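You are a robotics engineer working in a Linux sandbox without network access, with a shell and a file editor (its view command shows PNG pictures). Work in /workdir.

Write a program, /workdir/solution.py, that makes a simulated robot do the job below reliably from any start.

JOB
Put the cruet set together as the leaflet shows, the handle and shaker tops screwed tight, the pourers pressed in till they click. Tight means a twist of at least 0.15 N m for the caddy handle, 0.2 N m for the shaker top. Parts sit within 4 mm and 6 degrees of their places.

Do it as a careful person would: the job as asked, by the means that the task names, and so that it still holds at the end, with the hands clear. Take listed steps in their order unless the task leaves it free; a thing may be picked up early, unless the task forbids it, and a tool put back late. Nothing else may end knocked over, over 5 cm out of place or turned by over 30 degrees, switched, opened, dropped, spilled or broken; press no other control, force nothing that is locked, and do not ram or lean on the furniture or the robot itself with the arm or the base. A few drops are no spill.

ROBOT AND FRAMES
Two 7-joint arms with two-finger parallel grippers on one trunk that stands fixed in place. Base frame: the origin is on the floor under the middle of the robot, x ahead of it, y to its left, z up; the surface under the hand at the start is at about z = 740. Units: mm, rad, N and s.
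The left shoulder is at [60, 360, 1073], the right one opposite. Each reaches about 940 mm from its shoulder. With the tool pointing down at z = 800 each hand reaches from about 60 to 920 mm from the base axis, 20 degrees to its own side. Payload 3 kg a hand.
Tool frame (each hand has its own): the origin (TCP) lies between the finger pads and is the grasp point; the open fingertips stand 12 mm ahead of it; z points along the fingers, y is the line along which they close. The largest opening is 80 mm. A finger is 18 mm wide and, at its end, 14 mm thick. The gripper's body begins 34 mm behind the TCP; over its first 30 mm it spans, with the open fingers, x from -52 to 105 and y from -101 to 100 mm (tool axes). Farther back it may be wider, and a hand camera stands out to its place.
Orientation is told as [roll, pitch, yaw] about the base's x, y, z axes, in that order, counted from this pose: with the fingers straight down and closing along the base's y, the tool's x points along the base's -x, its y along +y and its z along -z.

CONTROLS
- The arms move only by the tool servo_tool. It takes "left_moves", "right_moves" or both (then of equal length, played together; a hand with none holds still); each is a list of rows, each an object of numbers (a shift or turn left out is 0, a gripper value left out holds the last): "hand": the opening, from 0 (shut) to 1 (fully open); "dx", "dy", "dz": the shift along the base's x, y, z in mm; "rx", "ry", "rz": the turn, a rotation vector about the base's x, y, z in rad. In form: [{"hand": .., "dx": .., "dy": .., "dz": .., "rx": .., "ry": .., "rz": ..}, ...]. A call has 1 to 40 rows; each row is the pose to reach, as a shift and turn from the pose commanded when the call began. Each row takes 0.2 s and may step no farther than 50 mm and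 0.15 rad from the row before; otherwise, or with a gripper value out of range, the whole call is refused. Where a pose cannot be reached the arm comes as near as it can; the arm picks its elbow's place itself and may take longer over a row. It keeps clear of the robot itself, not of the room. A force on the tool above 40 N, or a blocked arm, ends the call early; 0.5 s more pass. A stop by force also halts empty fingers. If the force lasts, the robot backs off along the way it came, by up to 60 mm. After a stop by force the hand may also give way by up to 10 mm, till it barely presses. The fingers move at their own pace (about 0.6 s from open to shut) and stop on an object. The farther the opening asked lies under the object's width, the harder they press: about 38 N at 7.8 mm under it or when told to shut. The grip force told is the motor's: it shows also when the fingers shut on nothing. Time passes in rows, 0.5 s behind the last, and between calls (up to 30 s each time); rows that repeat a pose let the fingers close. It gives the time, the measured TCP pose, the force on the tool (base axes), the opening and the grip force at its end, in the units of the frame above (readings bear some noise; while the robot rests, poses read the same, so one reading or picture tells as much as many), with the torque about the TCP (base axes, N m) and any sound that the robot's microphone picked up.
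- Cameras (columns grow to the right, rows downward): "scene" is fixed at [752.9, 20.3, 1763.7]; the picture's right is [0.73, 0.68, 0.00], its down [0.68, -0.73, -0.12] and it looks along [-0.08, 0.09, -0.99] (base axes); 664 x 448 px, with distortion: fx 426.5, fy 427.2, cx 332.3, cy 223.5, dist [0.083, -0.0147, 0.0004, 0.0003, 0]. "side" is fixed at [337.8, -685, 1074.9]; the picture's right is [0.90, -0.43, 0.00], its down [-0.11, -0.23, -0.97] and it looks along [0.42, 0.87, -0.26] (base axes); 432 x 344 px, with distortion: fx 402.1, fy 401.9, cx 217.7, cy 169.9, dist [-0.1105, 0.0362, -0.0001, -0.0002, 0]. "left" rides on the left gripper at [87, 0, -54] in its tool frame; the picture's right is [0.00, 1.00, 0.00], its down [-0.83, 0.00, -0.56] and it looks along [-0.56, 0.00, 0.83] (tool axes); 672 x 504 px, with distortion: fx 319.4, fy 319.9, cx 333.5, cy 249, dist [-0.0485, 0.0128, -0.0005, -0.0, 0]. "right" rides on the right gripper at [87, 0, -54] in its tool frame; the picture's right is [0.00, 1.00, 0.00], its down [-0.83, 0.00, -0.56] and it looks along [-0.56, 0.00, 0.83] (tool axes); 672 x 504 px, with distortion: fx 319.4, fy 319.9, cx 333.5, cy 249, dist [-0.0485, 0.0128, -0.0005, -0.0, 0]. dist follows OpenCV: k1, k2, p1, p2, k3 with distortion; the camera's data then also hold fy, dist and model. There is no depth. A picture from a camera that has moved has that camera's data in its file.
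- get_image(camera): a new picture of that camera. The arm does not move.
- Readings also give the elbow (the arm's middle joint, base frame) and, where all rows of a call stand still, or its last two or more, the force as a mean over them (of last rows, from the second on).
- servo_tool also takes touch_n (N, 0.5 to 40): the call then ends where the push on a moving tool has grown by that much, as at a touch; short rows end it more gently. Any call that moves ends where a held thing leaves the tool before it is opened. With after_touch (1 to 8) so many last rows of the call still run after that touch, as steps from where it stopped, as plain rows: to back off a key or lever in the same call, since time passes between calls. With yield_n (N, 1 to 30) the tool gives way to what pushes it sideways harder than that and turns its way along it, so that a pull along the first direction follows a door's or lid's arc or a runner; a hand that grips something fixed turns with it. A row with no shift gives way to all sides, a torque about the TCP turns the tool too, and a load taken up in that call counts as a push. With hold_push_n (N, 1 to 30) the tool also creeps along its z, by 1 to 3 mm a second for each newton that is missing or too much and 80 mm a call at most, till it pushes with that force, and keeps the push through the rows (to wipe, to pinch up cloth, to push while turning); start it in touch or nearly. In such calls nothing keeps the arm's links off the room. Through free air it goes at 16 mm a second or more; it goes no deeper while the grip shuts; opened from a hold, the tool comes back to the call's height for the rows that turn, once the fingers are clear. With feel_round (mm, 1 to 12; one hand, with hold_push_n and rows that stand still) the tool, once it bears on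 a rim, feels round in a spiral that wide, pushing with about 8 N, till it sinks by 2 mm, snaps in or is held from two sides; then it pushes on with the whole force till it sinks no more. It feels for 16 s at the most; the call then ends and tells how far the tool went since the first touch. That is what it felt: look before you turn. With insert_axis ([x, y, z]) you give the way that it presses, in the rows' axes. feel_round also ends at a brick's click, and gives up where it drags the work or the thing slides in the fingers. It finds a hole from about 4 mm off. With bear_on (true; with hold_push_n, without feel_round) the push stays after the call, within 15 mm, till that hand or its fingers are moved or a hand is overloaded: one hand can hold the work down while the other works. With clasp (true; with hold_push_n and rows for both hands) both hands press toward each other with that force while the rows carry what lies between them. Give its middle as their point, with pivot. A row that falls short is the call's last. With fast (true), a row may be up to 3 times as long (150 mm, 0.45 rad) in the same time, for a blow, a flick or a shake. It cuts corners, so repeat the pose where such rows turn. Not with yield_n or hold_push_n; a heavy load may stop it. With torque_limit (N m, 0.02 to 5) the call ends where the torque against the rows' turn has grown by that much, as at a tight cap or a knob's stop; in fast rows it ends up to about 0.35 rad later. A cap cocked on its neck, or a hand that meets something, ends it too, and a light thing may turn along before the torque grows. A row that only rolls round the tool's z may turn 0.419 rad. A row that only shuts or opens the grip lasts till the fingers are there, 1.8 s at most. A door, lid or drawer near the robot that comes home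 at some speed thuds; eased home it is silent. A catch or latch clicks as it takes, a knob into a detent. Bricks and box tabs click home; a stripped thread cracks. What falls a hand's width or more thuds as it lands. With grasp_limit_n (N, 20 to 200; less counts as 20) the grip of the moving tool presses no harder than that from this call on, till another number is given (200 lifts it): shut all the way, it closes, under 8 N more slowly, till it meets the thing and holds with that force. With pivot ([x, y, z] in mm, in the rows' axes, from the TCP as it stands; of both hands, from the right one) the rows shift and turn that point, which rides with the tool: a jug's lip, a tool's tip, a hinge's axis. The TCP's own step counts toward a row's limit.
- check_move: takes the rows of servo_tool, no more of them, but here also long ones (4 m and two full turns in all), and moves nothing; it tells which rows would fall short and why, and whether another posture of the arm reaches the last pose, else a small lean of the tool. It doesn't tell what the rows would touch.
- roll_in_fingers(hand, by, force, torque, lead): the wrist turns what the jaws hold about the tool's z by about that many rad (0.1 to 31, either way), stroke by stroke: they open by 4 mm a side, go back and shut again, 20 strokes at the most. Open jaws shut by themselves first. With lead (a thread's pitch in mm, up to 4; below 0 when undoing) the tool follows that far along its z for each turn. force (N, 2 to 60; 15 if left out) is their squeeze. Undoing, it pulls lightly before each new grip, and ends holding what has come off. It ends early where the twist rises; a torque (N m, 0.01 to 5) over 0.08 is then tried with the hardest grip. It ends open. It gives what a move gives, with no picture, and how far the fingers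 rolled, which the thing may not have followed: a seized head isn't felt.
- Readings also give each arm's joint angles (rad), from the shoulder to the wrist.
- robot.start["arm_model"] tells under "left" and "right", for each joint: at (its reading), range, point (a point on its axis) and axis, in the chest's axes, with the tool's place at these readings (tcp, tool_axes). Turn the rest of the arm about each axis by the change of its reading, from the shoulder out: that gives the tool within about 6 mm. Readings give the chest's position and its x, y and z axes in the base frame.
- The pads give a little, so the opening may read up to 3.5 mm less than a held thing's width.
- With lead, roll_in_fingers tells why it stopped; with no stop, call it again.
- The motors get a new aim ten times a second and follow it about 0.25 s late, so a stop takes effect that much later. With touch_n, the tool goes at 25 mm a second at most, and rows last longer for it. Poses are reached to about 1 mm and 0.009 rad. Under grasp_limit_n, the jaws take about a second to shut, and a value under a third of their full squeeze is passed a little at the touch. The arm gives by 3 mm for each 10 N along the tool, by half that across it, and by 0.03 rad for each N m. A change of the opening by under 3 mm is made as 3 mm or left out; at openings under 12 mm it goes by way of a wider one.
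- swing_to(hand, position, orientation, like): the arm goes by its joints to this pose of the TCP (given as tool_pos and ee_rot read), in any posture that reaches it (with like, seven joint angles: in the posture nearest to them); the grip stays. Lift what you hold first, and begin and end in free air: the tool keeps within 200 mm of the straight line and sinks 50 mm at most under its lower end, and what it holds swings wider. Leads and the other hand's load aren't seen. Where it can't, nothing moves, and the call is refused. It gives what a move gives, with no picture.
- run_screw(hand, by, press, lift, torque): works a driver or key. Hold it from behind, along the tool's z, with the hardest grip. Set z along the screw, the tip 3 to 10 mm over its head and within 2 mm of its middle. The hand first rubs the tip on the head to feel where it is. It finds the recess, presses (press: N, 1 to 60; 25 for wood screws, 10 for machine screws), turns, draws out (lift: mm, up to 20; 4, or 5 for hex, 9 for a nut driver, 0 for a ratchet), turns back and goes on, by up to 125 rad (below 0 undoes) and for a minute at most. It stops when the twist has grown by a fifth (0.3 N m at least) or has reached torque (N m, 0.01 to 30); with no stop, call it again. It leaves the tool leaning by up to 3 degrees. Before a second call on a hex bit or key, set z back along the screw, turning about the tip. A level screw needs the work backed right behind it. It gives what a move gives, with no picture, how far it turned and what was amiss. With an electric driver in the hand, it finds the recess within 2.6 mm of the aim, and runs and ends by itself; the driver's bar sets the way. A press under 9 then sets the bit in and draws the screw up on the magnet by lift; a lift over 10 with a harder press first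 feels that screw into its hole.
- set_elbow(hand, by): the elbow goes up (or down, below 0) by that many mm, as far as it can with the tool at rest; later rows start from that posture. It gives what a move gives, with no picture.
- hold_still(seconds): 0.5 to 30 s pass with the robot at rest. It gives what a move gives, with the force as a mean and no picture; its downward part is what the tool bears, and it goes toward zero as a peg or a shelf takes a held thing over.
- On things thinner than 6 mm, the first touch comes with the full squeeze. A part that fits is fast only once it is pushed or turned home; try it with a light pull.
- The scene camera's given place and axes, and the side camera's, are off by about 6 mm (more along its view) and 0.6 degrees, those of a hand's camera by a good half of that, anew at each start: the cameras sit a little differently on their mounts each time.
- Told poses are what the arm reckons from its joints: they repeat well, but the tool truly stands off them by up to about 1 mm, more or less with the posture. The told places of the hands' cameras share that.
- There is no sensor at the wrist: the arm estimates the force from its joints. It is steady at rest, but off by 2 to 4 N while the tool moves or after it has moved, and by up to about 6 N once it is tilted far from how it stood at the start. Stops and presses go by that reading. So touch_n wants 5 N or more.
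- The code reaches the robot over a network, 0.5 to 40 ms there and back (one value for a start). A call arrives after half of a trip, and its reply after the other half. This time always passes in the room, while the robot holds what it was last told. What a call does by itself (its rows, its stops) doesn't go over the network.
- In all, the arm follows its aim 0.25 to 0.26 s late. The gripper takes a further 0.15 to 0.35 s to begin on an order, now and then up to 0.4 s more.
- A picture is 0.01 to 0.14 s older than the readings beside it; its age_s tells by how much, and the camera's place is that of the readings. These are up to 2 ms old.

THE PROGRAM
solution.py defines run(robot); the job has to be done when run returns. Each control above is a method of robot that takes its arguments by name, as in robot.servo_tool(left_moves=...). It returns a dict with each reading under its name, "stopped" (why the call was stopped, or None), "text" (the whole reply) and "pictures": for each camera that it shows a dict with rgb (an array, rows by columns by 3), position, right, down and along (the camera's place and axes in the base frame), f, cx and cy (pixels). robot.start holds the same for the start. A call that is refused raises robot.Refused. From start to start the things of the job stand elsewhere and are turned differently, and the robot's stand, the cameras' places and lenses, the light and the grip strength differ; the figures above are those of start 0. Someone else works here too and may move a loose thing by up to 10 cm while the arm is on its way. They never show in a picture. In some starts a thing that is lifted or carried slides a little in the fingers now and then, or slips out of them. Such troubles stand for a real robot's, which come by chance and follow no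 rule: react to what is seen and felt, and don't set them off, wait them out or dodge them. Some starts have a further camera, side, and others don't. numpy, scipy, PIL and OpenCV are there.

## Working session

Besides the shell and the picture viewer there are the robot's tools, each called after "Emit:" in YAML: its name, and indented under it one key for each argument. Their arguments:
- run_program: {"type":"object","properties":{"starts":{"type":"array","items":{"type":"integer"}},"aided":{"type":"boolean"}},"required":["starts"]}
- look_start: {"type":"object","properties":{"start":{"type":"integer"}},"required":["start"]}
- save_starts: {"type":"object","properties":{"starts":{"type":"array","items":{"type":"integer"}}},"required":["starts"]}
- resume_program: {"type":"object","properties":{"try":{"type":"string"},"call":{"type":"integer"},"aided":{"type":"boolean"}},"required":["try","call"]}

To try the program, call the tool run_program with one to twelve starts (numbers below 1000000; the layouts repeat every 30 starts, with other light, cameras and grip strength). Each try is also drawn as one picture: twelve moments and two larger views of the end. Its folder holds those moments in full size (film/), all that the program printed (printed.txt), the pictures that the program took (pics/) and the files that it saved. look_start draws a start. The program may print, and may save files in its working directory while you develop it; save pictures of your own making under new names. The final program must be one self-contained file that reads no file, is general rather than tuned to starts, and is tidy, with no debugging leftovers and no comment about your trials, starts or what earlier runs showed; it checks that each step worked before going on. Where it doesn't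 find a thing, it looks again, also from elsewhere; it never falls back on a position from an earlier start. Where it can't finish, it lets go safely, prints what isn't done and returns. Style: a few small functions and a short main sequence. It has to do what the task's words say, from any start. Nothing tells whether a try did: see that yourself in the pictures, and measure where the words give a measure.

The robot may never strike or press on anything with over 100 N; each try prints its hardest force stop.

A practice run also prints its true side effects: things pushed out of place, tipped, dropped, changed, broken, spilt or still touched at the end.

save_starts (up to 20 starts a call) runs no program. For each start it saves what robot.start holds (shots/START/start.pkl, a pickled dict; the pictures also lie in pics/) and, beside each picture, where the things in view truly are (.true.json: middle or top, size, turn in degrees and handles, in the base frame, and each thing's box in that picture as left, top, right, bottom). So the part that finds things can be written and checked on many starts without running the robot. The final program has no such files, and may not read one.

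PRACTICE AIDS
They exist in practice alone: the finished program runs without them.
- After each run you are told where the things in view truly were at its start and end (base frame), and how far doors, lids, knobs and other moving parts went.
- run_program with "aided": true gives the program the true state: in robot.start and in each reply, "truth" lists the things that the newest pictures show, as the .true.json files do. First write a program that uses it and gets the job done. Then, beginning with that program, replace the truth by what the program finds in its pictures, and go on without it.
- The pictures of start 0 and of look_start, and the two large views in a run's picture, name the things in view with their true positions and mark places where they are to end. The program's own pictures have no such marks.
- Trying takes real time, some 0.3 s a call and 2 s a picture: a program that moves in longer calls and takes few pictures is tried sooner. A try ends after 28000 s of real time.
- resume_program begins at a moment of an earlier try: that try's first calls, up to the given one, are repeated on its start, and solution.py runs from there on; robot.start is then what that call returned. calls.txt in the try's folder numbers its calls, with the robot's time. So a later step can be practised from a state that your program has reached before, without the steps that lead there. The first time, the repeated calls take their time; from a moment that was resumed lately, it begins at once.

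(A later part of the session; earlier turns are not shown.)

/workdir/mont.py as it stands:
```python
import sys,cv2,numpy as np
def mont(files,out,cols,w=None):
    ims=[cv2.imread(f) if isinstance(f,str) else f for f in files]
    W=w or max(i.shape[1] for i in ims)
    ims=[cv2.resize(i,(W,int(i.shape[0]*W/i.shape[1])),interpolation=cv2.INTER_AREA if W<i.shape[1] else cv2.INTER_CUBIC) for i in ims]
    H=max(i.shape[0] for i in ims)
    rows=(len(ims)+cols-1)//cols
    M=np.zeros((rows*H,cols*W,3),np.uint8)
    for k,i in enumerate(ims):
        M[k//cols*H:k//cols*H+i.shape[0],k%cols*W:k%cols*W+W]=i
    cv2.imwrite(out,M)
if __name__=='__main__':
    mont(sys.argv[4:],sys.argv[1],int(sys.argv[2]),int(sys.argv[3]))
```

```bash
cd /workdir && cat p_arm.py && echo ------------- && cat p_job.py && echo ------------- && cat hooks.py && echo ---------- && cat rl.py
```

```text
# ---------------------------------------------------------------- moving

ALOFT = 933.0       # what is higher than this clears every part
SKIM = 768.0        # what is higher than this clears the trays


class Trouble(Exception):
    """A step did not go as it should."""


@dataclass(eq=False)
class Part:
    name: str
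    kind: Kind
    host: "Part" = None         # the part that it goes on
    offset: tuple = (0, 0, 0)   # its place on the host
    place: np.ndarray = None
    turn: Rot = Rot.identity()
    handled: bool = False       # it has left the place where it was laid out
    seated: bool = False
    fast: bool = False

    @property
    def seat(self):
        return self.host.place + self.host.turn.apply(self.offset)

    @property
    def axis(self):
        return self.turn.apply(UP)

    @property
    def middle(self):
        return self.place + self.axis * self.kind.height / 2

    @property
    def lying(self):
        return self.axis[2] < 0.7


def turn_of(pose):
    return Rot.from_euler("xyz", pose[3:])


def hand_points(opening):
    """Points that fill the hand's body, its front box, its camera and its fingers, in the hand's axes."""
    boxes = [(-20, 20, -101, 101, 34, 64), (30, 52, -20, 20, 45, 83), (-110, -72, -20, 20, 48, 85)]
    boxes += [(-9, 9, side * opening / 2, side * (opening / 2 + thick), low, high)
              for side in (-1, 1) for thick, low, high in ((14, -12, 8), (28, 8, 34))]
    grids = (np.meshgrid(*(np.linspace(a, b, int(abs(b - a) / 11) + 2) for a, b in zip(box[::2], box[1::2]))) for box in boxes)
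    return np.vstack([np.reshape(grid, (3, -1)).T for grid in grids])


def level(pose, height):
    return np.array([*pose[:2], height, *pose[3:]])


def aloft(pose):
    """The pose raised, if need be, till the empty hand clears every part."""
    return level(pose, max(pose[2], ALOFT - turn_of(pose).apply(hand_points(0))[:, 2].min()))


def gaps(points, pose, parts):
    """From each of the hand's points to each point of the parts nearby: how far aside it is, and how far above."""
    near = [p for p in parts if span(p.middle - pose[:3]) < 230]
    cloud = np.vstack([np.zeros((1, 3))] + [p.place + p.turn.apply(p.kind.edges[::3, :3]) for p in near])
    points = pose[:3] + turn_of(pose).apply(points)
    return cdist(points[:, :2], cloud[:, :2]), points[:, 2:] - cloud[:, 2]


def subdivide(poses, step):
    """The straight way from the first pose through the others, in steps of one row."""
    path = []
    for a, b in zip(poses, poses[1:]):
        count = int(np.ceil(max(np.linalg.norm((b - a)[:3]) / step, np.linalg.norm((b - a)[3:]) / 0.13) - 1e-6))
        path += [a + (b - a) * (k + 1) / count for k in range(count)]
    return path


class Arm:
    def __init__(self, robot, name):
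        self.robot, self.name, self.reply = robot, name, robot.start
        self.side = 1 if name == "left" else -1
        self.shoulder = np.array([60.0, 360.0 * self.side, 1073.0])
        self.mount = np.zeros(6)
        self.load = None        # the held part
        self.hold = None        # its place and turn in the hand's axes
        self.width = 0.0        # the opening at which it was taken
        self.spare = None       # a free spot of the table on this arm's side

    def read(self, what):
        return np.array(self.reply[f"{self.name}_{what}"])

    def posed(self, place, turn):
        """The pose, with its yaw counted within the range of this arm's wrist."""
        roll, pitch, yaw = turn.as_euler("xyz")
        middle = 0.0 if self.side > 0 else 1.4
        return np.array([*place, roll, pitch, middle + wrap(yaw - middle)])

    @property
    def pose(self):
        return self.posed(self.read("tool_pos"), Rot.from_euler("xyz", self.read("ee_rot")))

    def over(self, point, yaw):
        """The pose with the fingers down at a point; they lean outward where the arm would fall short."""
        return self.posed(point, spin(yaw, -np.clip((span(point - self.shoulder) - 770) / 200, 0, 0.6)))

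    def bringing(self, place, turn):
        """The pose that brings the held part to this place and turn."""
        hand = turn * self.hold[1].inv()
        return self.posed(place - hand.apply(self.hold[0]), hand)

    def can_twist_to(self, pose):
        return -3.4 < azimuth(pose[:3] - self.shoulder) - pose[5] < 1.85

    def servo(self, rows, **options):
        self.reply = self.robot.servo_tool(**{f"{self.name}_moves": rows}, **options)
        if self.reply["stopped"] or "heard" in self.reply["text"]:  # dev
            log("   stop", self.reply["time"], self.pose, self.read("ft_force"), self.reply["stopped"], [l for l in self.reply["text"].split("\n") if "heard" in l])  # dev
        if self.load:
            pose, part = self.pose, self.load
            part.place, part.turn = pose[:3] + turn_of(pose).apply(self.hold[0]), turn_of(pose) * self.hold[1]
            if abs(self.read("gripper_width") - self.width) > 3:
                self.load = None
                raise Trouble(f"the {part.name} slipped in the fingers")
        return self.reply["stopped"]

    def play(self, poses, **options):
        """Runs through the poses, one to a row; returns why the call was stopped, if it was."""
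        now = self.pose
        changes = ([*(pose - now)[:3], *(turn_of(pose) * turn_of(now).inv()).as_rotvec()] for pose in poses)
        return self.servo([dict(zip(("dx", "dy", "dz", "rx", "ry", "rz"), map(float, c))) for c in changes], **options)

    def move(self, *poses, step=40.0, **options):
        path = subdivide([self.pose, *poses], step)
        while path:
            turns = np.cumsum([0] + [np.linalg.norm((b - a)[3:]) for a, b in zip(path, path[1:])])
            count = min(39, np.searchsorted(turns, 2.9))
            rows, path = path[:count], path[count:]
            stopped = self.play(rows + rows[-1:], **options)
            miss = np.abs(self.pose - rows[-1])
            if miss[:3].max() > 4 or miss[3:].max() > 0.08:
                log("   miss", self.pose, rows[-1], self.reply["text"][-300:])  # dev
                raise Trouble(f"the {self.name} hand " + ("met something" if stopped else "fell short"))

    def travel(self, pose):
        """Takes the empty hand to a pose by way of the free air over the parts."""
        self.move(aloft(self.pose), aloft(pose), pose)

    def sink(self, depth, force, step=2.0):
        """Goes straight down till the push has grown by the force; tells whether it has."""
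        count = min(int(np.ceil(depth / step)), 38)
        return bool(self.servo([{"dz": -depth * min(k / count, 1)} for k in range(1, count + 3)], touch_n=force))

    def grip(self, opening):
        if opening:
            self.load = None
        self.servo([{"hand": min(opening / 80, 1.0)}])

    def take(self, part):
        """Notes how the part sits in the hand."""
        back = turn_of(self.pose).inv()
        self.load, self.width = part, self.read("gripper_width")
        self.hold = back.apply(part.place - self.pose[:3]), back * part.turn

    def park(self):
        rest = self.over(np.array([400.0, 420.0 * self.side, 1050.0]), 0)
        if np.abs(self.pose - rest).max() > 5:
            self.travel(rest)

    def look(self):
        """A picture from the hand's camera, whose place is reckoned from the TCP so that the two agree."""
        reply = self.robot.get_image(camera=self.name)
        data = reply["pictures"][self.name]
        position = reply[f"{self.name}_tool_pos"] - np.dot([42.0, 93.5], [data["down"], data["along"]])
        note(self, reply)  # dev
        return View({**data, "position": position}, self.mount)

    def look_at(self, centre, back, swing, height):
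        """A picture taken short of a place, swung round it from the side of the shoulder."""
        yaw = azimuth(centre - self.shoulder) + swing
        self.travel(self.over(np.array([*(centre - back * heading(yaw))[:2], height]), yaw))
        if self.read("gripper_width") < 75:
            self.grip(80)
        return self.look()
-------------


# ---------------------------------------------------------------- finding

STILL_THERE = 0.22      # the agreement from which a part counts as being where it is expected
FAR_STATIONS = [(200, 0, 1080), (170, -0.7, 980), (170, 0.7, 980)]
NEAR_STATIONS = [(0, 0, 950), (0, 0, 830), (0, -1.5, 860), (0, 1.5, 860)]


def standing(kind):
    return [spin(yaw) for yaw in np.arange(-np.pi, kind.period - np.pi, 0.14)] or [spin(0)]


def calibrate(arm, base, stations, radius):
    """Finds the base, and from pictures of it from several sides, how the hand's camera truly sits."""
    for first in range(3):
        views = [arm.look_at(base.place, *stations[first])]
        score, place, turn = search(views, BASE, level(base.place, TABLE), radius, standing(BASE))
        if score < BASE.seen:
            continue
        base.place = place
        views += [arm.look_at(place, *station) for k, station in enumerate(stations) if k != first]
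        place, turn, change = refine(views, BASE, place, turn, (10, 10, 0, 0, 0, 0.1), (16, 12, 8, 4, 2, 2, 2),
                                     mount_freedom=(5, 5, 5, 0.01, 0.01, 0.01))
        scores = [match([View(view.data, arm.mount + change)], BASE, place, turn) for view in views]
        log(" calibrate", arm.name, place, np.array(scores), (arm.mount + change) * [1, 1, 1, 57, 57, 57])  # dev
        if min(scores) > BASE.seen:
            base.place, base.turn, arm.mount = place, turn, arm.mount + change
            return
    raise Trouble("the base is not to be seen")


def postures(part, parts):
    """The heights of the foot and the turns in which the part may be found."""
    kind = part.kind
    if not part.handled or kind is BASE:
        return [(kind.floor, standing(kind))]
    on_plate = [TABLE + 58] * parts[1].seated
    lying = [spin(yaw, np.pi / 2) for yaw in np.arange(0, 2 * np.pi, 0.1)]
    return ([(floor, standing(kind)) for floor in [TABLE, TABLE + 5, TABLE + 16] + on_plate] +
            [(floor + kind.profile[:, 0].max(), lying) for floor in [TABLE + 2] + on_plate if kind.waist])


def sighted(views, part, centre, radius, options, others):
    """Searches the pictures for the part in these postures, away from the others; tells whether it was found."""
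    taken = [p.middle for p in others if not p.kind.period]
    score, place, turn = max((search(views, part.kind, level(centre, floor), radius, turns, taken)
                              for floor, turns in options), key=lambda found: found[0])
    log(" sighted", part.name, radius, round(score, 2), place, turn.apply(UP))  # dev
    if score > part.kind.seen:
        part.place, part.turn = place, turn
    return score > part.kind.seen


def locate(arm, wanted, centre, radius, parts):
    """Finds the wanted parts round a centre, looking again from other sides and from farther off if need be.

    The loose parts beside them are checked as well, so that none is taken for another. Clear glass comes last.
    """
    for scope, swing in ((radius, 0), (radius, 0.6), (radius + 100, -0.5), (320, 0)):
        views = [arm.look_at(centre, scope / 2, swing + side, min(850 + 0.8 * scope, 1090)) for side in (-0.4, 0.4)]
        known = [p for p in parts if p.place is not None and not (p in wanted and p.handled)]
        for part in [p for p in known if not p.seated and not p.kind.period and span(p.middle - centre) < 120]:
            if not sighted(views, part, part.middle, 6, [(part.place[2], [part.turn])], []):
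                known.remove(part)
        for part in sorted(parts, key=lambda p: p.kind is JAR):
            if part in wanted and (part not in known or part.kind.period):
                part.handled |= part.place is not None and not part.kind.period
                found = sighted(views, part, centre, scope, postures(part, parts), known)
                wanted = [p for p in wanted if p is not part or not found]
            elif part not in known and part.place is not None:
                found = sighted(views, part, part.place, 110, [(part.kind.floor, standing(part.kind))], known)
            else:
                wanted, found = [p for p in wanted if p is not part], False
            known += [part] * found
        if not wanted:
            return
    raise Trouble(f"the {wanted[0].name} is not to be seen")
-------------


# dev hooks
import pickle, time as _time
_NAMES = {BASE: 'caddy base', PLATE: 'gallery plate', HANDLE: 'caddy handle', JAR: 'shaker jar', TOP: 'shaker top', OIL: 'oil bottle', VINEGAR: 'vinegar bottle', POURER: 'pourer'}
_H = {BASE: 68, PLATE: 8, HANDLE: 118, JAR: 90, TOP: 18, OIL: 122, VINEGAR: 122, POURER: 56}
_LOG, _truth, _parts = [], [], []
def _look(self):
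    global _truth
    r = self.robot.get_image(camera=self.name)
    _truth = r.get('truth') or []
    _LOG.append(dict(arm=self.name, mount=self.mount.copy(), truth=_truth, time=self.reply['time'], pose=self.pose,
                     parts=[(p.name, None if p.place is None else p.place.copy(), p.turn.as_rotvec(), p.seated, p.fast) for p in _parts]))
    pickle.dump(_LOG, open('log.pkl', 'wb'))
    print('   pic', len(_LOG), self.name, self.reply['time'])
    return View(r['pictures'][self.name], self.mount)
Arm.look = _look
def _err(part):
    c = [t for t in _truth if t['name'] == _NAMES[part.kind]]
    if not c or part.place is None: return 'no truth'
    mid = part.place + part.axis * _H[part.kind] / 2
    t = min(c, key=lambda t: np.linalg.norm(np.array(t['centre']) - mid))
    return f"err {mid - t['centre']} true {t['centre']} yaw {t.get('yaw')} tilt {t.get('tilt')}"
_measure = measure
def measure(views, part, *a, **k):
    try: _measure(views, part, *a, **k)
    finally:
        if _truth: print('     T', part.name, _err(part))
_inspect = inspect
def inspect(arm, parts):
    try: _inspect(arm, parts)
    finally:
        for p in parts:
            if _truth and (p.handled or p.seated): print('     T', p.name, _err(p))
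_list = list_parts
def list_parts():
    _parts[:] = _list()
    return _parts
----------
import pickle,glob,re,numpy as np
from tools import load,hcat,vcat
from data import *
def runlog(run,s):
    d=f'runs/{run}_start{s}/';L=pickle.load(open(d+'log.pkl','rb'))
    fs=[f for f in sorted(glob.glob(d+'pics/*.png')) if '/000_' not in f]
    assert len(fs)==len(L),(len(fs),len(L))
    for e,f in zip(L,fs): e['file']=f
    import os
    txt=open(d+('log.txt' if os.path.exists(d+'log.txt') else 'printed.txt')).read().split('\n');k=None
    for l in txt:
        m=re.match(r'\s+pic (\d+)',l)
        if m: k=int(m.group(1))-1;L[k]['after']=[]
        elif k is not None: L[k]['after'].append(l)
    return L
def view(e,mount=None): return View(load(e['file']),e['mount'] if mount is None else mount)
```

```bash
cd /workdir && awk '/-- finding/{f=1} f' runs/016_start0/solution.py | awk '/^# dev hooks/{exit} {print}'
```

```text
# ---------------------------------------------------------------- finding

SEEN = 0.36         # the agreement from which a part counts as seen
FAR_STATIONS = [(200, 0, 1080), (170, -0.7, 980), (170, 0.7, 980)]
NEAR_STATIONS = [(0, 0, 950), (0, 0, 830), (0, -1.5, 860), (0, 1.5, 860)]


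def standing(kind):
    return [spin(yaw) for yaw in np.arange(-np.pi, kind.period - np.pi, 0.14)] or [spin(0)]


def calibrate(arm, base, stations, radius):
    """Finds the base, and from pictures of it from several sides, how the hand's camera truly sits."""
    for first in range(3):
        views = [arm.look_at(base.place, *stations[first])]
        score, place, turn = search(views, BASE, base.place, radius, standing(BASE))
        if score < 0.7:
            continue
        base.place = place
        views += [arm.look_at(place, *station) for k, station in enumerate(stations) if k != first]
        place, turn, change = refine(views, BASE, place, turn, (10, 10, 0, 0, 0, 0.1), (16, 12, 8, 4, 2, 2, 2),
                                     mount_freedom=(5, 5, 5, 0.01, 0.01, 0.01))
        scores = [match([View(view.data, arm.mount + change)], BASE, place, turn) for view in views]
        log(" calibrate", arm.name, place, np.array(scores), (arm.mount + change) * [1, 1, 1, 57, 57, 57])  # dev
        if min(scores) > 0.55:
            base.place, base.turn, arm.mount = place, turn, arm.mount + change
            return
    raise Trouble("the base is not to be seen")


def postures(part, parts):
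    """The heights of the foot and the turns in which the part may be found, the likeliest first."""
    kind = part.kind
    yield kind.floor, standing(kind)
    if not part.handled:
        return
    floors = [TABLE + 2] + [TABLE + rise for p, rise in zip(parts, (16, 58)) if p.seated]
    yield from ((floor, standing(kind)) for floor in floors)
    if kind.waist:
        girth = kind.profile[:, 0].max()
        yield from ((floor + girth, [spin(yaw, np.pi / 2) for yaw in np.arange(0, 2 * np.pi, 0.15)]) for floor in floors)


def locate(arm, wanted, centre, radius, parts):
    """Finds the wanted parts round a centre, looking again from other sides and from farther off if need be."""
    missing = list(wanted)
    for scope, swing in ((radius, 0), (radius + 100, 0.5), (radius + 100, -0.5), (320, 0)):
        views = [arm.look_at(centre, scope / 2, swing + side, min(850 + 0.8 * scope, 1090)) for side in (-0.4, 0.4)]
        for part in list(missing):
            taken = [p.middle for p in parts if p not in missing and p.place is not None and not p.kind.period]
            best = (0.0,)
            for floor, turns in postures(part, parts):
                found = search(views, part.kind, np.array([*centre[:2], floor]), scope, turns, taken)
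                best = max(best, found, key=lambda m: m[0])
                if best[0] > 0.55:
                    break
            log(" locate", part.name, round(best[0], 2), best[1:2])  # dev
            if best[0] > SEEN:
                _, part.place, part.turn = best
                missing.remove(part)
        if not missing:
            return
    raise Trouble(f"the {missing[0].name} is not to be seen")


def measure(views, part, freedom, reaches=(8, 4, 2, 2), axes=Rot.identity()):
    """Sharpens the part's place by the pictures; the newest of them must show it there."""
    place, turn, _ = refine(views, part.kind, part.place, part.turn, freedom, reaches, axes)
    score = match(views[-1:], part.kind, place, turn)
    log("   measure", part.name, round(score, 2), place, place - part.place, np.degrees((turn * part.turn.inv()).as_rotvec()))  # dev
    if score < 0.7 * SEEN:
        raise Trouble(f"the {part.name} is not where it was")
    part.place, part.turn = place, turn


def find_caddy(views, base, plate):
    """Measures the caddy's place and turn, by the plate once that is on."""
    turns = [spin(yaw) * base.turn for yaw in np.arange(-5, 6) * 0.14]
    frames = [(PLATE, 50)] * plate.handled + [(BASE, 0)] * (not plate.seated)
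    for radius in (10, 160):
        for kind, rise in frames:
            score, place, turn = search(views, kind, base.place + rise * UP, radius, turns)
            log(" caddy", round(score, 2), place, np.degrees(turn.as_rotvec()[2]))  # dev
            if score > 0.45:
                base.place, base.turn = np.array([*place[:2], TABLE]), turn
                return
    raise Trouble("the caddy is not to be seen")


def inspect(arm, parts):
    """Measures the caddy, and sees which of the handled parts sit in their places on it."""
    base = parts[0]
    views = [arm.look_at(base.place, 0, yaw - azimuth(base.place - arm.shoulder), 965) for yaw in (-0.8, 0.8)]
    find_caddy(views, *parts[:2])
    for part in parts[1:]:
        if part.handled and part.host.seated:
            start = part.seat + (0 if part.fast else part.kind.proud) * UP
            freedom = (1.5, 1.5, 2, 0.02, 0.02, 0.03 * bool(part.kind.period))
            place, turn, _ = refine(views, part.kind, start, base.turn, freedom, (6, 3, 2, 2))
            score, off = match(views, part.kind, place, turn), place - part.seat
            part.seated = score > 0.7 * SEEN and span(off) < 3 and -2 < off[2] < 2 + part.kind.proud
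            part.fast &= part.seated and off[2] < 2
            log("   seat", part.name, round(score, 2), off, np.degrees(turn.as_rotvec()), part.seated, part.fast)  # dev
            if part.seated:
                part.place, part.turn = place, spin(turn.as_euler("xyz")[2])


# ---------------------------------------------------------------- handling

def clearest(arm, poses, opening, parts):
    """The first of the poses that leaves the hand room among the parts, or else the one that leaves the most."""
    poses = [pose for pose in poses if arm.can_twist_to(pose)]
    points = hand_points(opening)
    return max(poses, key=lambda pose: min(np.maximum(*gaps(points, pose, parts)).min(), 9))


def fan(yaw):
    """Yaws all round, the nearest to this one first."""
    return yaw + np.array(sorted(np.arange(-15, 16) * 0.2, key=abs))


def upright_grips(arm, part):
    """The poses in which a standing part can be taken, the handiest first."""
    point = part.place + part.kind.grip * part.axis
    if part.kind is PLATE:
        return [arm.posed(point, part.turn * spin(yaw)) for yaw in (np.pi / 4, -3 * np.pi / 4)]
    return [arm.over(point, yaw) for yaw in fan(0)]


def grasp(arm, part, pose, width, parts):
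    """Comes down to the pose, following the part by eye on the way, and shuts the fingers on it."""
    offset, views = pose[:3] - part.place, []
    arm.travel(np.array([*pose[:2], ALOFT, *pose[3:]]))
    arm.grip(width + 22)
    tilt = 0.03 * part.lying
    for height in (ALOFT - pose[2], 28 + part.kind.height - part.kind.grip if not part.lying else 50, 0):
        arm.move(np.array([*(part.place + offset + height * UP), *pose[3:]]), touch_n=8)
        views.append(arm.look())
        measure(views, part, (3, 3, 1.5, tilt, tilt, 0.03 * bool(part.kind.period or part.lying)))
    if np.linalg.norm(part.place + offset - arm.pose[:3]) > 1:
        arm.move(np.array([*(part.place + offset), *pose[3:]]), touch_n=8)
    arm.grip(0)
    log(" grasp", part.name, arm.reply["time"], arm.pose, arm.read("gripper_width"), arm.read("finger_force"))  # dev
    if abs(arm.read("gripper_width") - width) > 3:
        raise Trouble(f"the fingers missed the {part.name}")
    if not part.kind.period and not part.lying:
        part.turn = spin(pose[5])
    part.handled, part.seated, arm.origin = True, False, (part.place, part.turn)
    arm.take(part)


def carry(arm, place, turn, parts, via=None):
    """Carries the held part till it is over a place, no higher than the things on the way call for."""
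    part, goal = arm.load, arm.bringing(place, turn)
    points = np.vstack([hand_points(arm.read("gripper_width")), arm.hold[0] + arm.hold[1].apply(part.kind.edges[::3, :3])])
    others = [p for p in parts if p is not part]
    legs = [goal] if via is None else [arm.bringing(np.array([*via[:2], place[2]]), turn), goal]
    for leg, guard in zip(legs, ({}, {"touch_n": 10})):
        way, height = [arm.pose], arm.pose[2]
        for pose in subdivide([arm.pose, leg], 20):
            aside, above = gaps(points, pose, others)
            lowest = turn_of(pose).apply(points)[:, 2].min()
            height = max(height, SKIM - lowest, pose[2] + 7 - above[aside < 8].min(initial=np.inf))
            way += [np.array([*p[:2], height, *p[3:]]) for p in (way[-1], pose)]
        log(" carry", part.name, way[1][2], way[-1])  # dev
        arm.move(*way[1:], step=21, **guard)
    measure([arm.look()], part, (0.4, 1, 3, 0.01, 0.01, 0.02 * bool(part.kind.period)), (12, 6, 3, 2, 2), turn_of(arm.pose))
    arm.take(part)
    arm.skew = (arm.hold[0] + arm.hold[1].apply(part.kind.grip * UP))[1]
    log("   skew", arm.name, arm.hold[0] + arm.hold[1].apply(part.kind.grip * UP))  # dev


def set_down(arm, place, turn, entry=0.0, play=2.5):
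    """Lines the held part up just over the rim of its place and lowers it till it rests there."""
    part = arm.load
    for _ in range(3):
        for _ in range(4):
            arm.move(arm.bringing(place + (entry + 3) * UP, turn), touch_n=8)
            log("   align", part.place - place)  # dev
            if span(part.place - place) < 0.4:
                break
        touched = arm.sink(entry + 7 + play, 8)
        log(" set_down", part.name, arm.reply["time"], touched, part.place - place)  # dev
        if touched and abs(part.place[2] - place[2]) < play:
            return
    raise Trouble(f"the {part.name} does not go into its place")


def let_go(arm):
    """Opens the fingers a little, and takes the hand straight up."""
    arm.grip(arm.read("gripper_width") + 16)
    arm.travel(np.array([*arm.pose[:2], max(ALOFT, arm.pose[2]), *arm.pose[3:]]))


def recover(arm, parts):
    """Puts back what the hand still holds, and frees the hand."""
    try:
        if arm.load:
            carry(arm, *arm.origin, parts)
            set_down(arm, *arm.origin, entry=15)
    except Trouble:
        if arm.load:
            arm.sink(150, 8)
    let_go(arm)


# ---------------------------------------------------------------- fastening

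def stroke(arm, part, arc, push, torque):
    """Pushes on the held part and turns it clockwise; returns the angle turned and whether the torque stopped it."""
    before = arm.pose[5]
    rows = [{"rz": -float(angle)} for angle in [0] * 4 + list(np.linspace(0, arc, int(arc / 0.14) + 2)[1:])]
    pivot = [*map(float, (part.place - arm.pose[:3])[:2]), 0.0]
    stopped = arm.servo(rows, pivot=pivot, hold_push_n=push, torque_limit=torque)
    log("   stroke", arm.reply["time"], push, round(before - arm.pose[5], 2), arm.pose, arm.read("ft_force"), arm.read("moment"))  # dev
    angle, pressed = before - arm.pose[5], arm.read("ft_force")[2]
    if pressed > 4:
        arm.servo([{"dz": 0.35 * float(pressed)}])
    return angle, "torque" in (stopped or "")


def regrip(arm, part, yaw):
    """Opens the fingers round a seated part, turns the hand to the yaw and takes the part anew."""
    arm.grip(part.kind.width + 12)
    height = part.seat[2] + part.kind.grip + 1.5
    arm.move(arm.over(np.array([*part.place[:2], height]), yaw))
    measure([arm.look()], part, (1, 1, 2, 0, 0, 0))
    pose = arm.over(np.array([*part.place[:2], height]), yaw)
    if span(pose - arm.pose) > 0.7:
        arm.move(pose)
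    arm.grip(0)
    if abs(arm.read("gripper_width") - part.kind.width) > 3:
        raise Trouble(f"the fingers missed the {part.name}")


def screw(arm, part, yaw, arc, turns, firm):
    """Runs the held part down its thread, then tightens it under a firm push till the torque has stopped it twice."""
    arm.load, turned_by, stops = None, 0.0, 0
    while turned_by < 2 * np.pi * turns + 10 * arc:
        tightening = stops > 0 or turned_by > 2 * np.pi * turns
        angle, stopped = stroke(arm, part, arc, firm if tightening else 9, 0.35 if tightening else 0.28)
        turned_by += max(angle, 0.3)
        stops += stopped * (2 if tightening else 1)
        if stops >= 4:
            return
        regrip(arm, part, yaw)
    raise Trouble(f"the {part.name} does not come tight")


def press(arm, part):
    """Presses the held part home till it clicks."""
    arm.load = None
    for force in (22, 32):
        arm.sink(force * 0.5 + 3, force, step=0.8)
        if "snap" in arm.reply["text"] or "click" in arm.reply["text"]:
            return
    raise Trouble(f"the {part.name} does not click")


# ---------------------------------------------------------------- the job

def list_parts():
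    """The parts in the leaflet's order."""
    base = Part("base", BASE)
    plate = Part("gallery plate", PLATE, base, (0, 0, 50))
    handle = Part("handle", HANDLE, plate, (0, 0, 8))
    jars = [Part(f"{name} jar", JAR, plate, (39 * s, 39 * s, -34)) for name, s in (("first", 1), ("second", -1))]
    tops = [Part(f"top of the {jar.name}", TOP, jar, (0, 0, 79)) for jar in jars]
    bottles = [Part("oil bottle", OIL, plate, (-39, 39, -34)), Part("vinegar bottle", VINEGAR, plate, (39, -39, -34))]
    pourers = [Part(f"pourer of the {bottle.name}", POURER, bottle, (0, 0, 108)) for bottle in bottles]
    return [base, plate, handle, *jars, *tops, *bottles, *pourers]


def survey(left, right, parts):
    """Finds every part; returns the free spot in front of the lane between the trays."""
    base, plate, handle = parts[:3]
    jars, tops, bottles, pourers = (parts[k:k + 2] for k in (3, 5, 7, 9))
    base.place = np.array([670.0, 50.0, TABLE])
    for arm, other in ((right, left), (left, right)):
        other.park()
        calibrate(arm, base, FAR_STATIONS, 300)
    locate(left, [plate, handle], np.array([700.0, 300.0, TABLE]), 300, parts)
    locate(left, pourers, plate.place + (60, 0, 0), 130, parts)
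    left.park()
    locate(right, tops + bottles, np.array([700.0, -220.0, TABLE]), 300, parts)
    locate(right, jars, np.mean([p.place for p in tops + bottles], axis=0), 130, parts)
    for pair in (jars, tops, pourers):
        pair[0].place, pair[1].place = sorted((p.place for p in pair), key=lambda place: abs(place[1] - base.place[1]))
    return np.array([min(p.place[0] for p in tops) - 180, (tops[0].place[1] + plate.place[1] - 25) / 2, TABLE])


def pick(arm, part, parts):
    others = [p for p in parts if p is not part]
    grasp(arm, part, clearest(arm, upright_grips(arm, part), part.kind.width + 22, others), part.kind.width, parts)


def place_base(left, right, parts, spot):
    """Sets the base down on the free spot with a corner to the front, and calibrates both cameras on it."""
    base = parts[0]
    arm, other = sorted((left, right), key=lambda a: span(base.place - a.shoulder))
    other.park()
    if span(base.place - spot) > 15:
        locate(arm, [base], base.place, 130, parts)
        pick(arm, base, parts)
        turn = spin(wrap(np.pi / 4 - base.turn.as_rotvec()[2], np.pi / 2)) * base.turn
        carry(arm, spot, turn, parts, via=(spot + 40 * heading(0)))
        set_down(arm, spot, turn)
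        let_go(arm)
    calibrate(arm, base, NEAR_STATIONS, 130)
    arm.park()
    calibrate(other, base, NEAR_STATIONS, 130)
    base.turn = spin(wrap(base.turn.as_rotvec()[2] + np.pi / 4, np.pi / 2) - np.pi / 4)
    base.seated = base.fast = True


def working_yaw(part, centre):
    """The yaw at which the hand starts to turn a part, or sets one down beside the handle with its camera past it."""
    return 1.5 if part.kind is HANDLE else azimuth(part.seat - centre) + 0.55


def bring(arm, part, parts):
    """Fetches the part and sets it on its seat, coming round the caddy from the side; the hand still holds it."""
    centre, kind = parts[0].place, part.kind
    locate(arm, [part], part.middle, 130, parts)
    pick(arm, part, parts)
    rest = part.seat + kind.proud * UP
    if kind is PLATE:
        turn = parts[0].turn
    elif kind in (HANDLE, JAR, TOP):
        turn = spin(working_yaw(part, centre))
    else:
        poses = [arm.bringing(rest, spin(yaw)) for yaw in fan(0)]
        turn = turn_of(clearest(arm, poses, kind.width + 16, [p for p in parts if p not in (part, part.host)])) * arm.hold[1]
    side = azimuth(part.place - centre)
    if span(rest - centre) > 20:
        outward = azimuth(rest - centre)
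        side = outward + np.clip(wrap(side - outward), -1, 1)
    carry(arm, rest, turn, parts, via=centre + (200 if kind is PLATE else 130) * heading(side))
    set_down(arm, rest, turn, kind.entry)


def fit(arm, part, parts):
    """Brings the part to its seat if it is not there, fastens it, and sees that it sits."""
    inspect(arm, parts)
    yaw = working_yaw(part, parts[0].place)
    if not part.seated:
        bring(arm, part, parts)
    elif not part.fast:
        grasp(arm, part, arm.over(part.place + part.kind.grip * UP, yaw), part.kind.width, parts)
    if arm.load:
        if part.kind is HANDLE:
            screw(arm, part, yaw, 3.0, 6.5, 15)
        elif part.kind is TOP:
            screw(arm, part, yaw, 1.1, 1.3, 20)
        elif part.kind is POURER:
            press(arm, part)
        part.fast = True
        let_go(arm)
        inspect(arm, parts)
    if not part.fast:
        raise Trouble(f"the {part.name} does not sit in its place")


def persist(step, arms, parts, *facts):
    """Tries a step till it works, a few times at the most."""
    for tries_left in (3, 2, 1, 0):
        try:
            return step(*facts)
        except (Trouble, arms[0].robot.Refused) as trouble:
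            print("Trouble:", trouble)
            for arm in arms:
                recover(arm, parts)
            if not tries_left:
                raise Trouble(trouble)


def run(robot):
    left, right = arms = Arm(robot, "left"), Arm(robot, "right")
    parts = list_parts()
    try:
        spot = persist(survey, arms, parts, left, right, parts)
        persist(place_base, arms, parts, left, right, parts, spot)
        for part in parts[1:]:
            arm, other = (left, right) if part.kind in (PLATE, HANDLE, POURER) else (right, left)
            other.park()
            log("=====", part.name, arm.reply["time"])  # dev
            persist(fit, arms, parts, arm, part, parts)
    except Trouble as trouble:
        print("Stopped:", trouble)
    for arm in arms:
        arm.park()
    undone = [part.name for part in parts if not part.fast]
    print("Not done: " + ", ".join(undone) if undone else "The cruet set is assembled.")
```

```bash
cd /workdir && ls runs; ls runs/016_start0; ls start0/pics; cat t12.py; cat data.py; cat tools.py
```

```text
003_start3
004_start0
005_start0
006_start0
007_start0
008_start0
009_start0
010_start0
011_start0
012_start0
013_start0
014_start1
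014_start11
014_start14
014_start2
014_start3
014_start4
015_start0
016_start0
016_start1
016_start2
016_start3
016_start4
016_start5
016_start6
016_start7
017_start6
018_start6
calls.txt
film
film.png
log.pkl
pics
printed.txt
solution.py
000_left.json
000_left.png
000_right.json
000_right.png
000_scene.json
000_scene.png
000_side.json
000_side.png
from rl import *
import sys
run=sys.argv[1]
for s in sys.argv[2:]:
    L=runlog(run,s);cur=None;out=''
    for e in L:
        if cur and e['truth']:
            nm,host=('caddy handle','caddy base') if cur=='handle' else ('shaker top','shaker jar')
            T=[t for t in e['truth'] if t['name']==nm and t['centre'][2]>830]
            p=[q for q in e['parts'] if q[0]==cur][0][1]
            if T:
                t=min(T,key=lambda t:span(np.array(t['centre'])-p));H=[h for h in e['truth'] if h['name']==host and span(np.array(h['centre'])-t['centre'])<5]
                if H:
                    rel=t['yaw']-H[0]['yaw']
                    if prev is None: tot=0
                    else: tot+=(prev[0]-rel+60)%360-60
                    if prev is None or rel!=prev[0] or pend: out+=f" {pend}{tot:.0f}({0 if prev is None else (prev[1]-H[0]['yaw']+180)%360-180:.0f})"
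                    prev=(rel,H[0]['yaw']);pend=''
        for l in e['after']:
            if l.startswith('====='):
                n=' '.join(l.split()[1:-1]);cur=n if n[:3] in('top','han') else None;prev=None;pend=''
                if cur: out+=f'\n{s} {cur[:18]}:'
            if 'stroke' in l: pend=f'[{l.split()[2]}N {np.degrees(float(l.split()[3])):.0f}]'
    print(out,end='')
import json,glob,numpy as np,cv2,pickle,os
from tools import load,hcat,vcat
from p_vision import *
np.set_printoptions(precision=2,suppress=True,linewidth=200)
KINDS={'caddy base':BASE,'gallery plate':PLATE,'caddy handle':HANDLE,'shaker jar':JAR,'shaker top':TOP,'oil bottle':OIL,'vinegar bottle':VINEGAR,'pourer':POURER}
HEIGHT={'caddy base':68,'gallery plate':8,'caddy handle':118,'shaker jar':90,'shaker top':18,'oil bottle':122,'vinegar bottle':122,'pourer':56}
def survey(s,run='014'):
    d=f'runs/{run}_start{s}/';log=json.load(open(d+'log.json'))
    fs=[f for f in sorted(glob.glob(d+'pics/*.png')) if '/000_' not in f]
    assert len(fs)==len(log),(len(fs),len(log))
    for e,f in zip(log,fs): e['file']=f
    return log
def things(truth,name):
    return [(np.array(t['centre'])-[0,0,HEIGHT[name]/2],spin(np.radians(t['yaw'])),t) for t in truth if t['name']==name]
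def draw(v,kind,p,r,size=None,sc=4,gain=1.4,pad=12):
    pts,n=v.outline(kind,p,r);uv=v.project(p+r.apply(pts))
    lo=np.maximum(uv.min(0)-pad,0).astype(int);hi=np.minimum(uv.max(0)+pad,v.rgb.shape[1::-1]).astype(int)
    if size: sc=size/max(hi-lo)
    im=np.clip(v.data['rgb'][lo[1]:hi[1],lo[0]:hi[0],::-1]*gain,0,255).astype(np.uint8)
    im=cv2.resize(im,None,fx=sc,fy=sc,interpolation=cv2.INTER_CUBIC)
    for q in (uv-lo+.5)*sc-.5: cv2.circle(im,tuple(int(c) for c in np.round(q*16)),16,(0,0,255),-1,cv2.LINE_AA,4)
    return cv2.rotate(im,cv2.ROTATE_180)
def shot(s,cam):
    f=f'shots/{s}/pics/000_{cam}.png';T=json.load(open(f.replace('.png','.true.json')))
    return View(load(f)),(T if isinstance(T,list) else T['things'])
def mounts(): return pickle.load(open('mounts.pkl','rb'))
import cv2,json,numpy as np
from mont import mont
def load(f):
    c=json.load(open(f.replace('.png','.json')))
    for k in('position','right','down','along','dist'): c[k]=np.array(c[k],float)
    c['rgb']=cv2.imread(f)[...,::-1].copy(); return c
def proj(c,P):
    q=(np.asarray(P,float)-c['position'])@np.array([c['right'],c['down'],c['along']]).T
    x=q[...,0]/q[...,2];y=q[...,1]/q[...,2];r=x*x+y*y;k1,k2,p1,p2,k3=c['dist']
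    s=1+k1*r+k2*r*r+k3*r**3
    return np.stack([c['f']*(x*s+2*p1*x*y+p2*(r+2*x*x))+c['cx'],c['fy']*(y*s+p1*(r+2*y*y)+2*p2*x*y)+c['cy']],-1)
def rect(c,o,u,v,ur,vr,sc=4,grid=10,gain=1.3):
    a=np.arange(ur[0],ur[1],1/sc);b=np.arange(vr[1],vr[0],-1/sc)
    A,B=np.meshgrid(a,b)
    uv=proj(c,np.array(o,float)+A[...,None]*np.array(u,float)+B[...,None]*np.array(v,float)).astype(np.float32)
    im=cv2.remap(c['rgb'],uv[...,0],uv[...,1],cv2.INTER_CUBIC)[...,::-1]
    im=np.clip(im*gain,0,255).astype(np.uint8).copy()
    if grid:
        ov=im.copy()
        for x in range(int(np.ceil(ur[0]/grid))*grid,int(ur[1]),grid):
            X=int(round((x-ur[0])*sc));cv2.line(ov,(X,0),(X,len(b)),(255,255,0),1);cv2.putText(im,str(x),(X+1,10),0,.35,(0,255,255),1);cv2.putText(ov,str(x),(X+1,10),0,.35,(0,255,255),1)
        for y in range(int(np.ceil(vr[0]/grid))*grid,int(vr[1]),grid):
            Y=int(round((vr[1]-y)*sc));cv2.line(ov,(0,Y),(len(a),Y),(255,255,0),1);cv2.putText(im,str(y),(0,Y-1),0,.35,(0,255,255),1);cv2.putText(ov,str(y),(0,Y-1),0,.35,(0,255,255),1)
        im=cv2.addWeighted(im,.7,ov,.3,0)
    return im
def side(c,xy,ur,zr,**k):
    d=np.r_[np.array(xy)-c['position'][:2],0];d/=np.linalg.norm(d)
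    return rect(c,[*xy,0],[d[1],-d[0],0],[0,0,1],ur,zr,**k)
def hcat(ims,out=None):
    H=max(i.shape[0] for i in ims)
    M=np.hstack([np.pad(i,((0,H-i.shape[0]),(0,4),(0,0))) for i in ims])
    if out: cv2.imwrite(out,M)
    return M
def vcat(ims,out=None):
    W=max(i.shape[1] for i in ims)
    M=np.vstack([np.pad(i,((0,4),(0,W-i.shape[1]),(0,0))) for i in ims])
    if out: cv2.imwrite(out,M)
    return M
```

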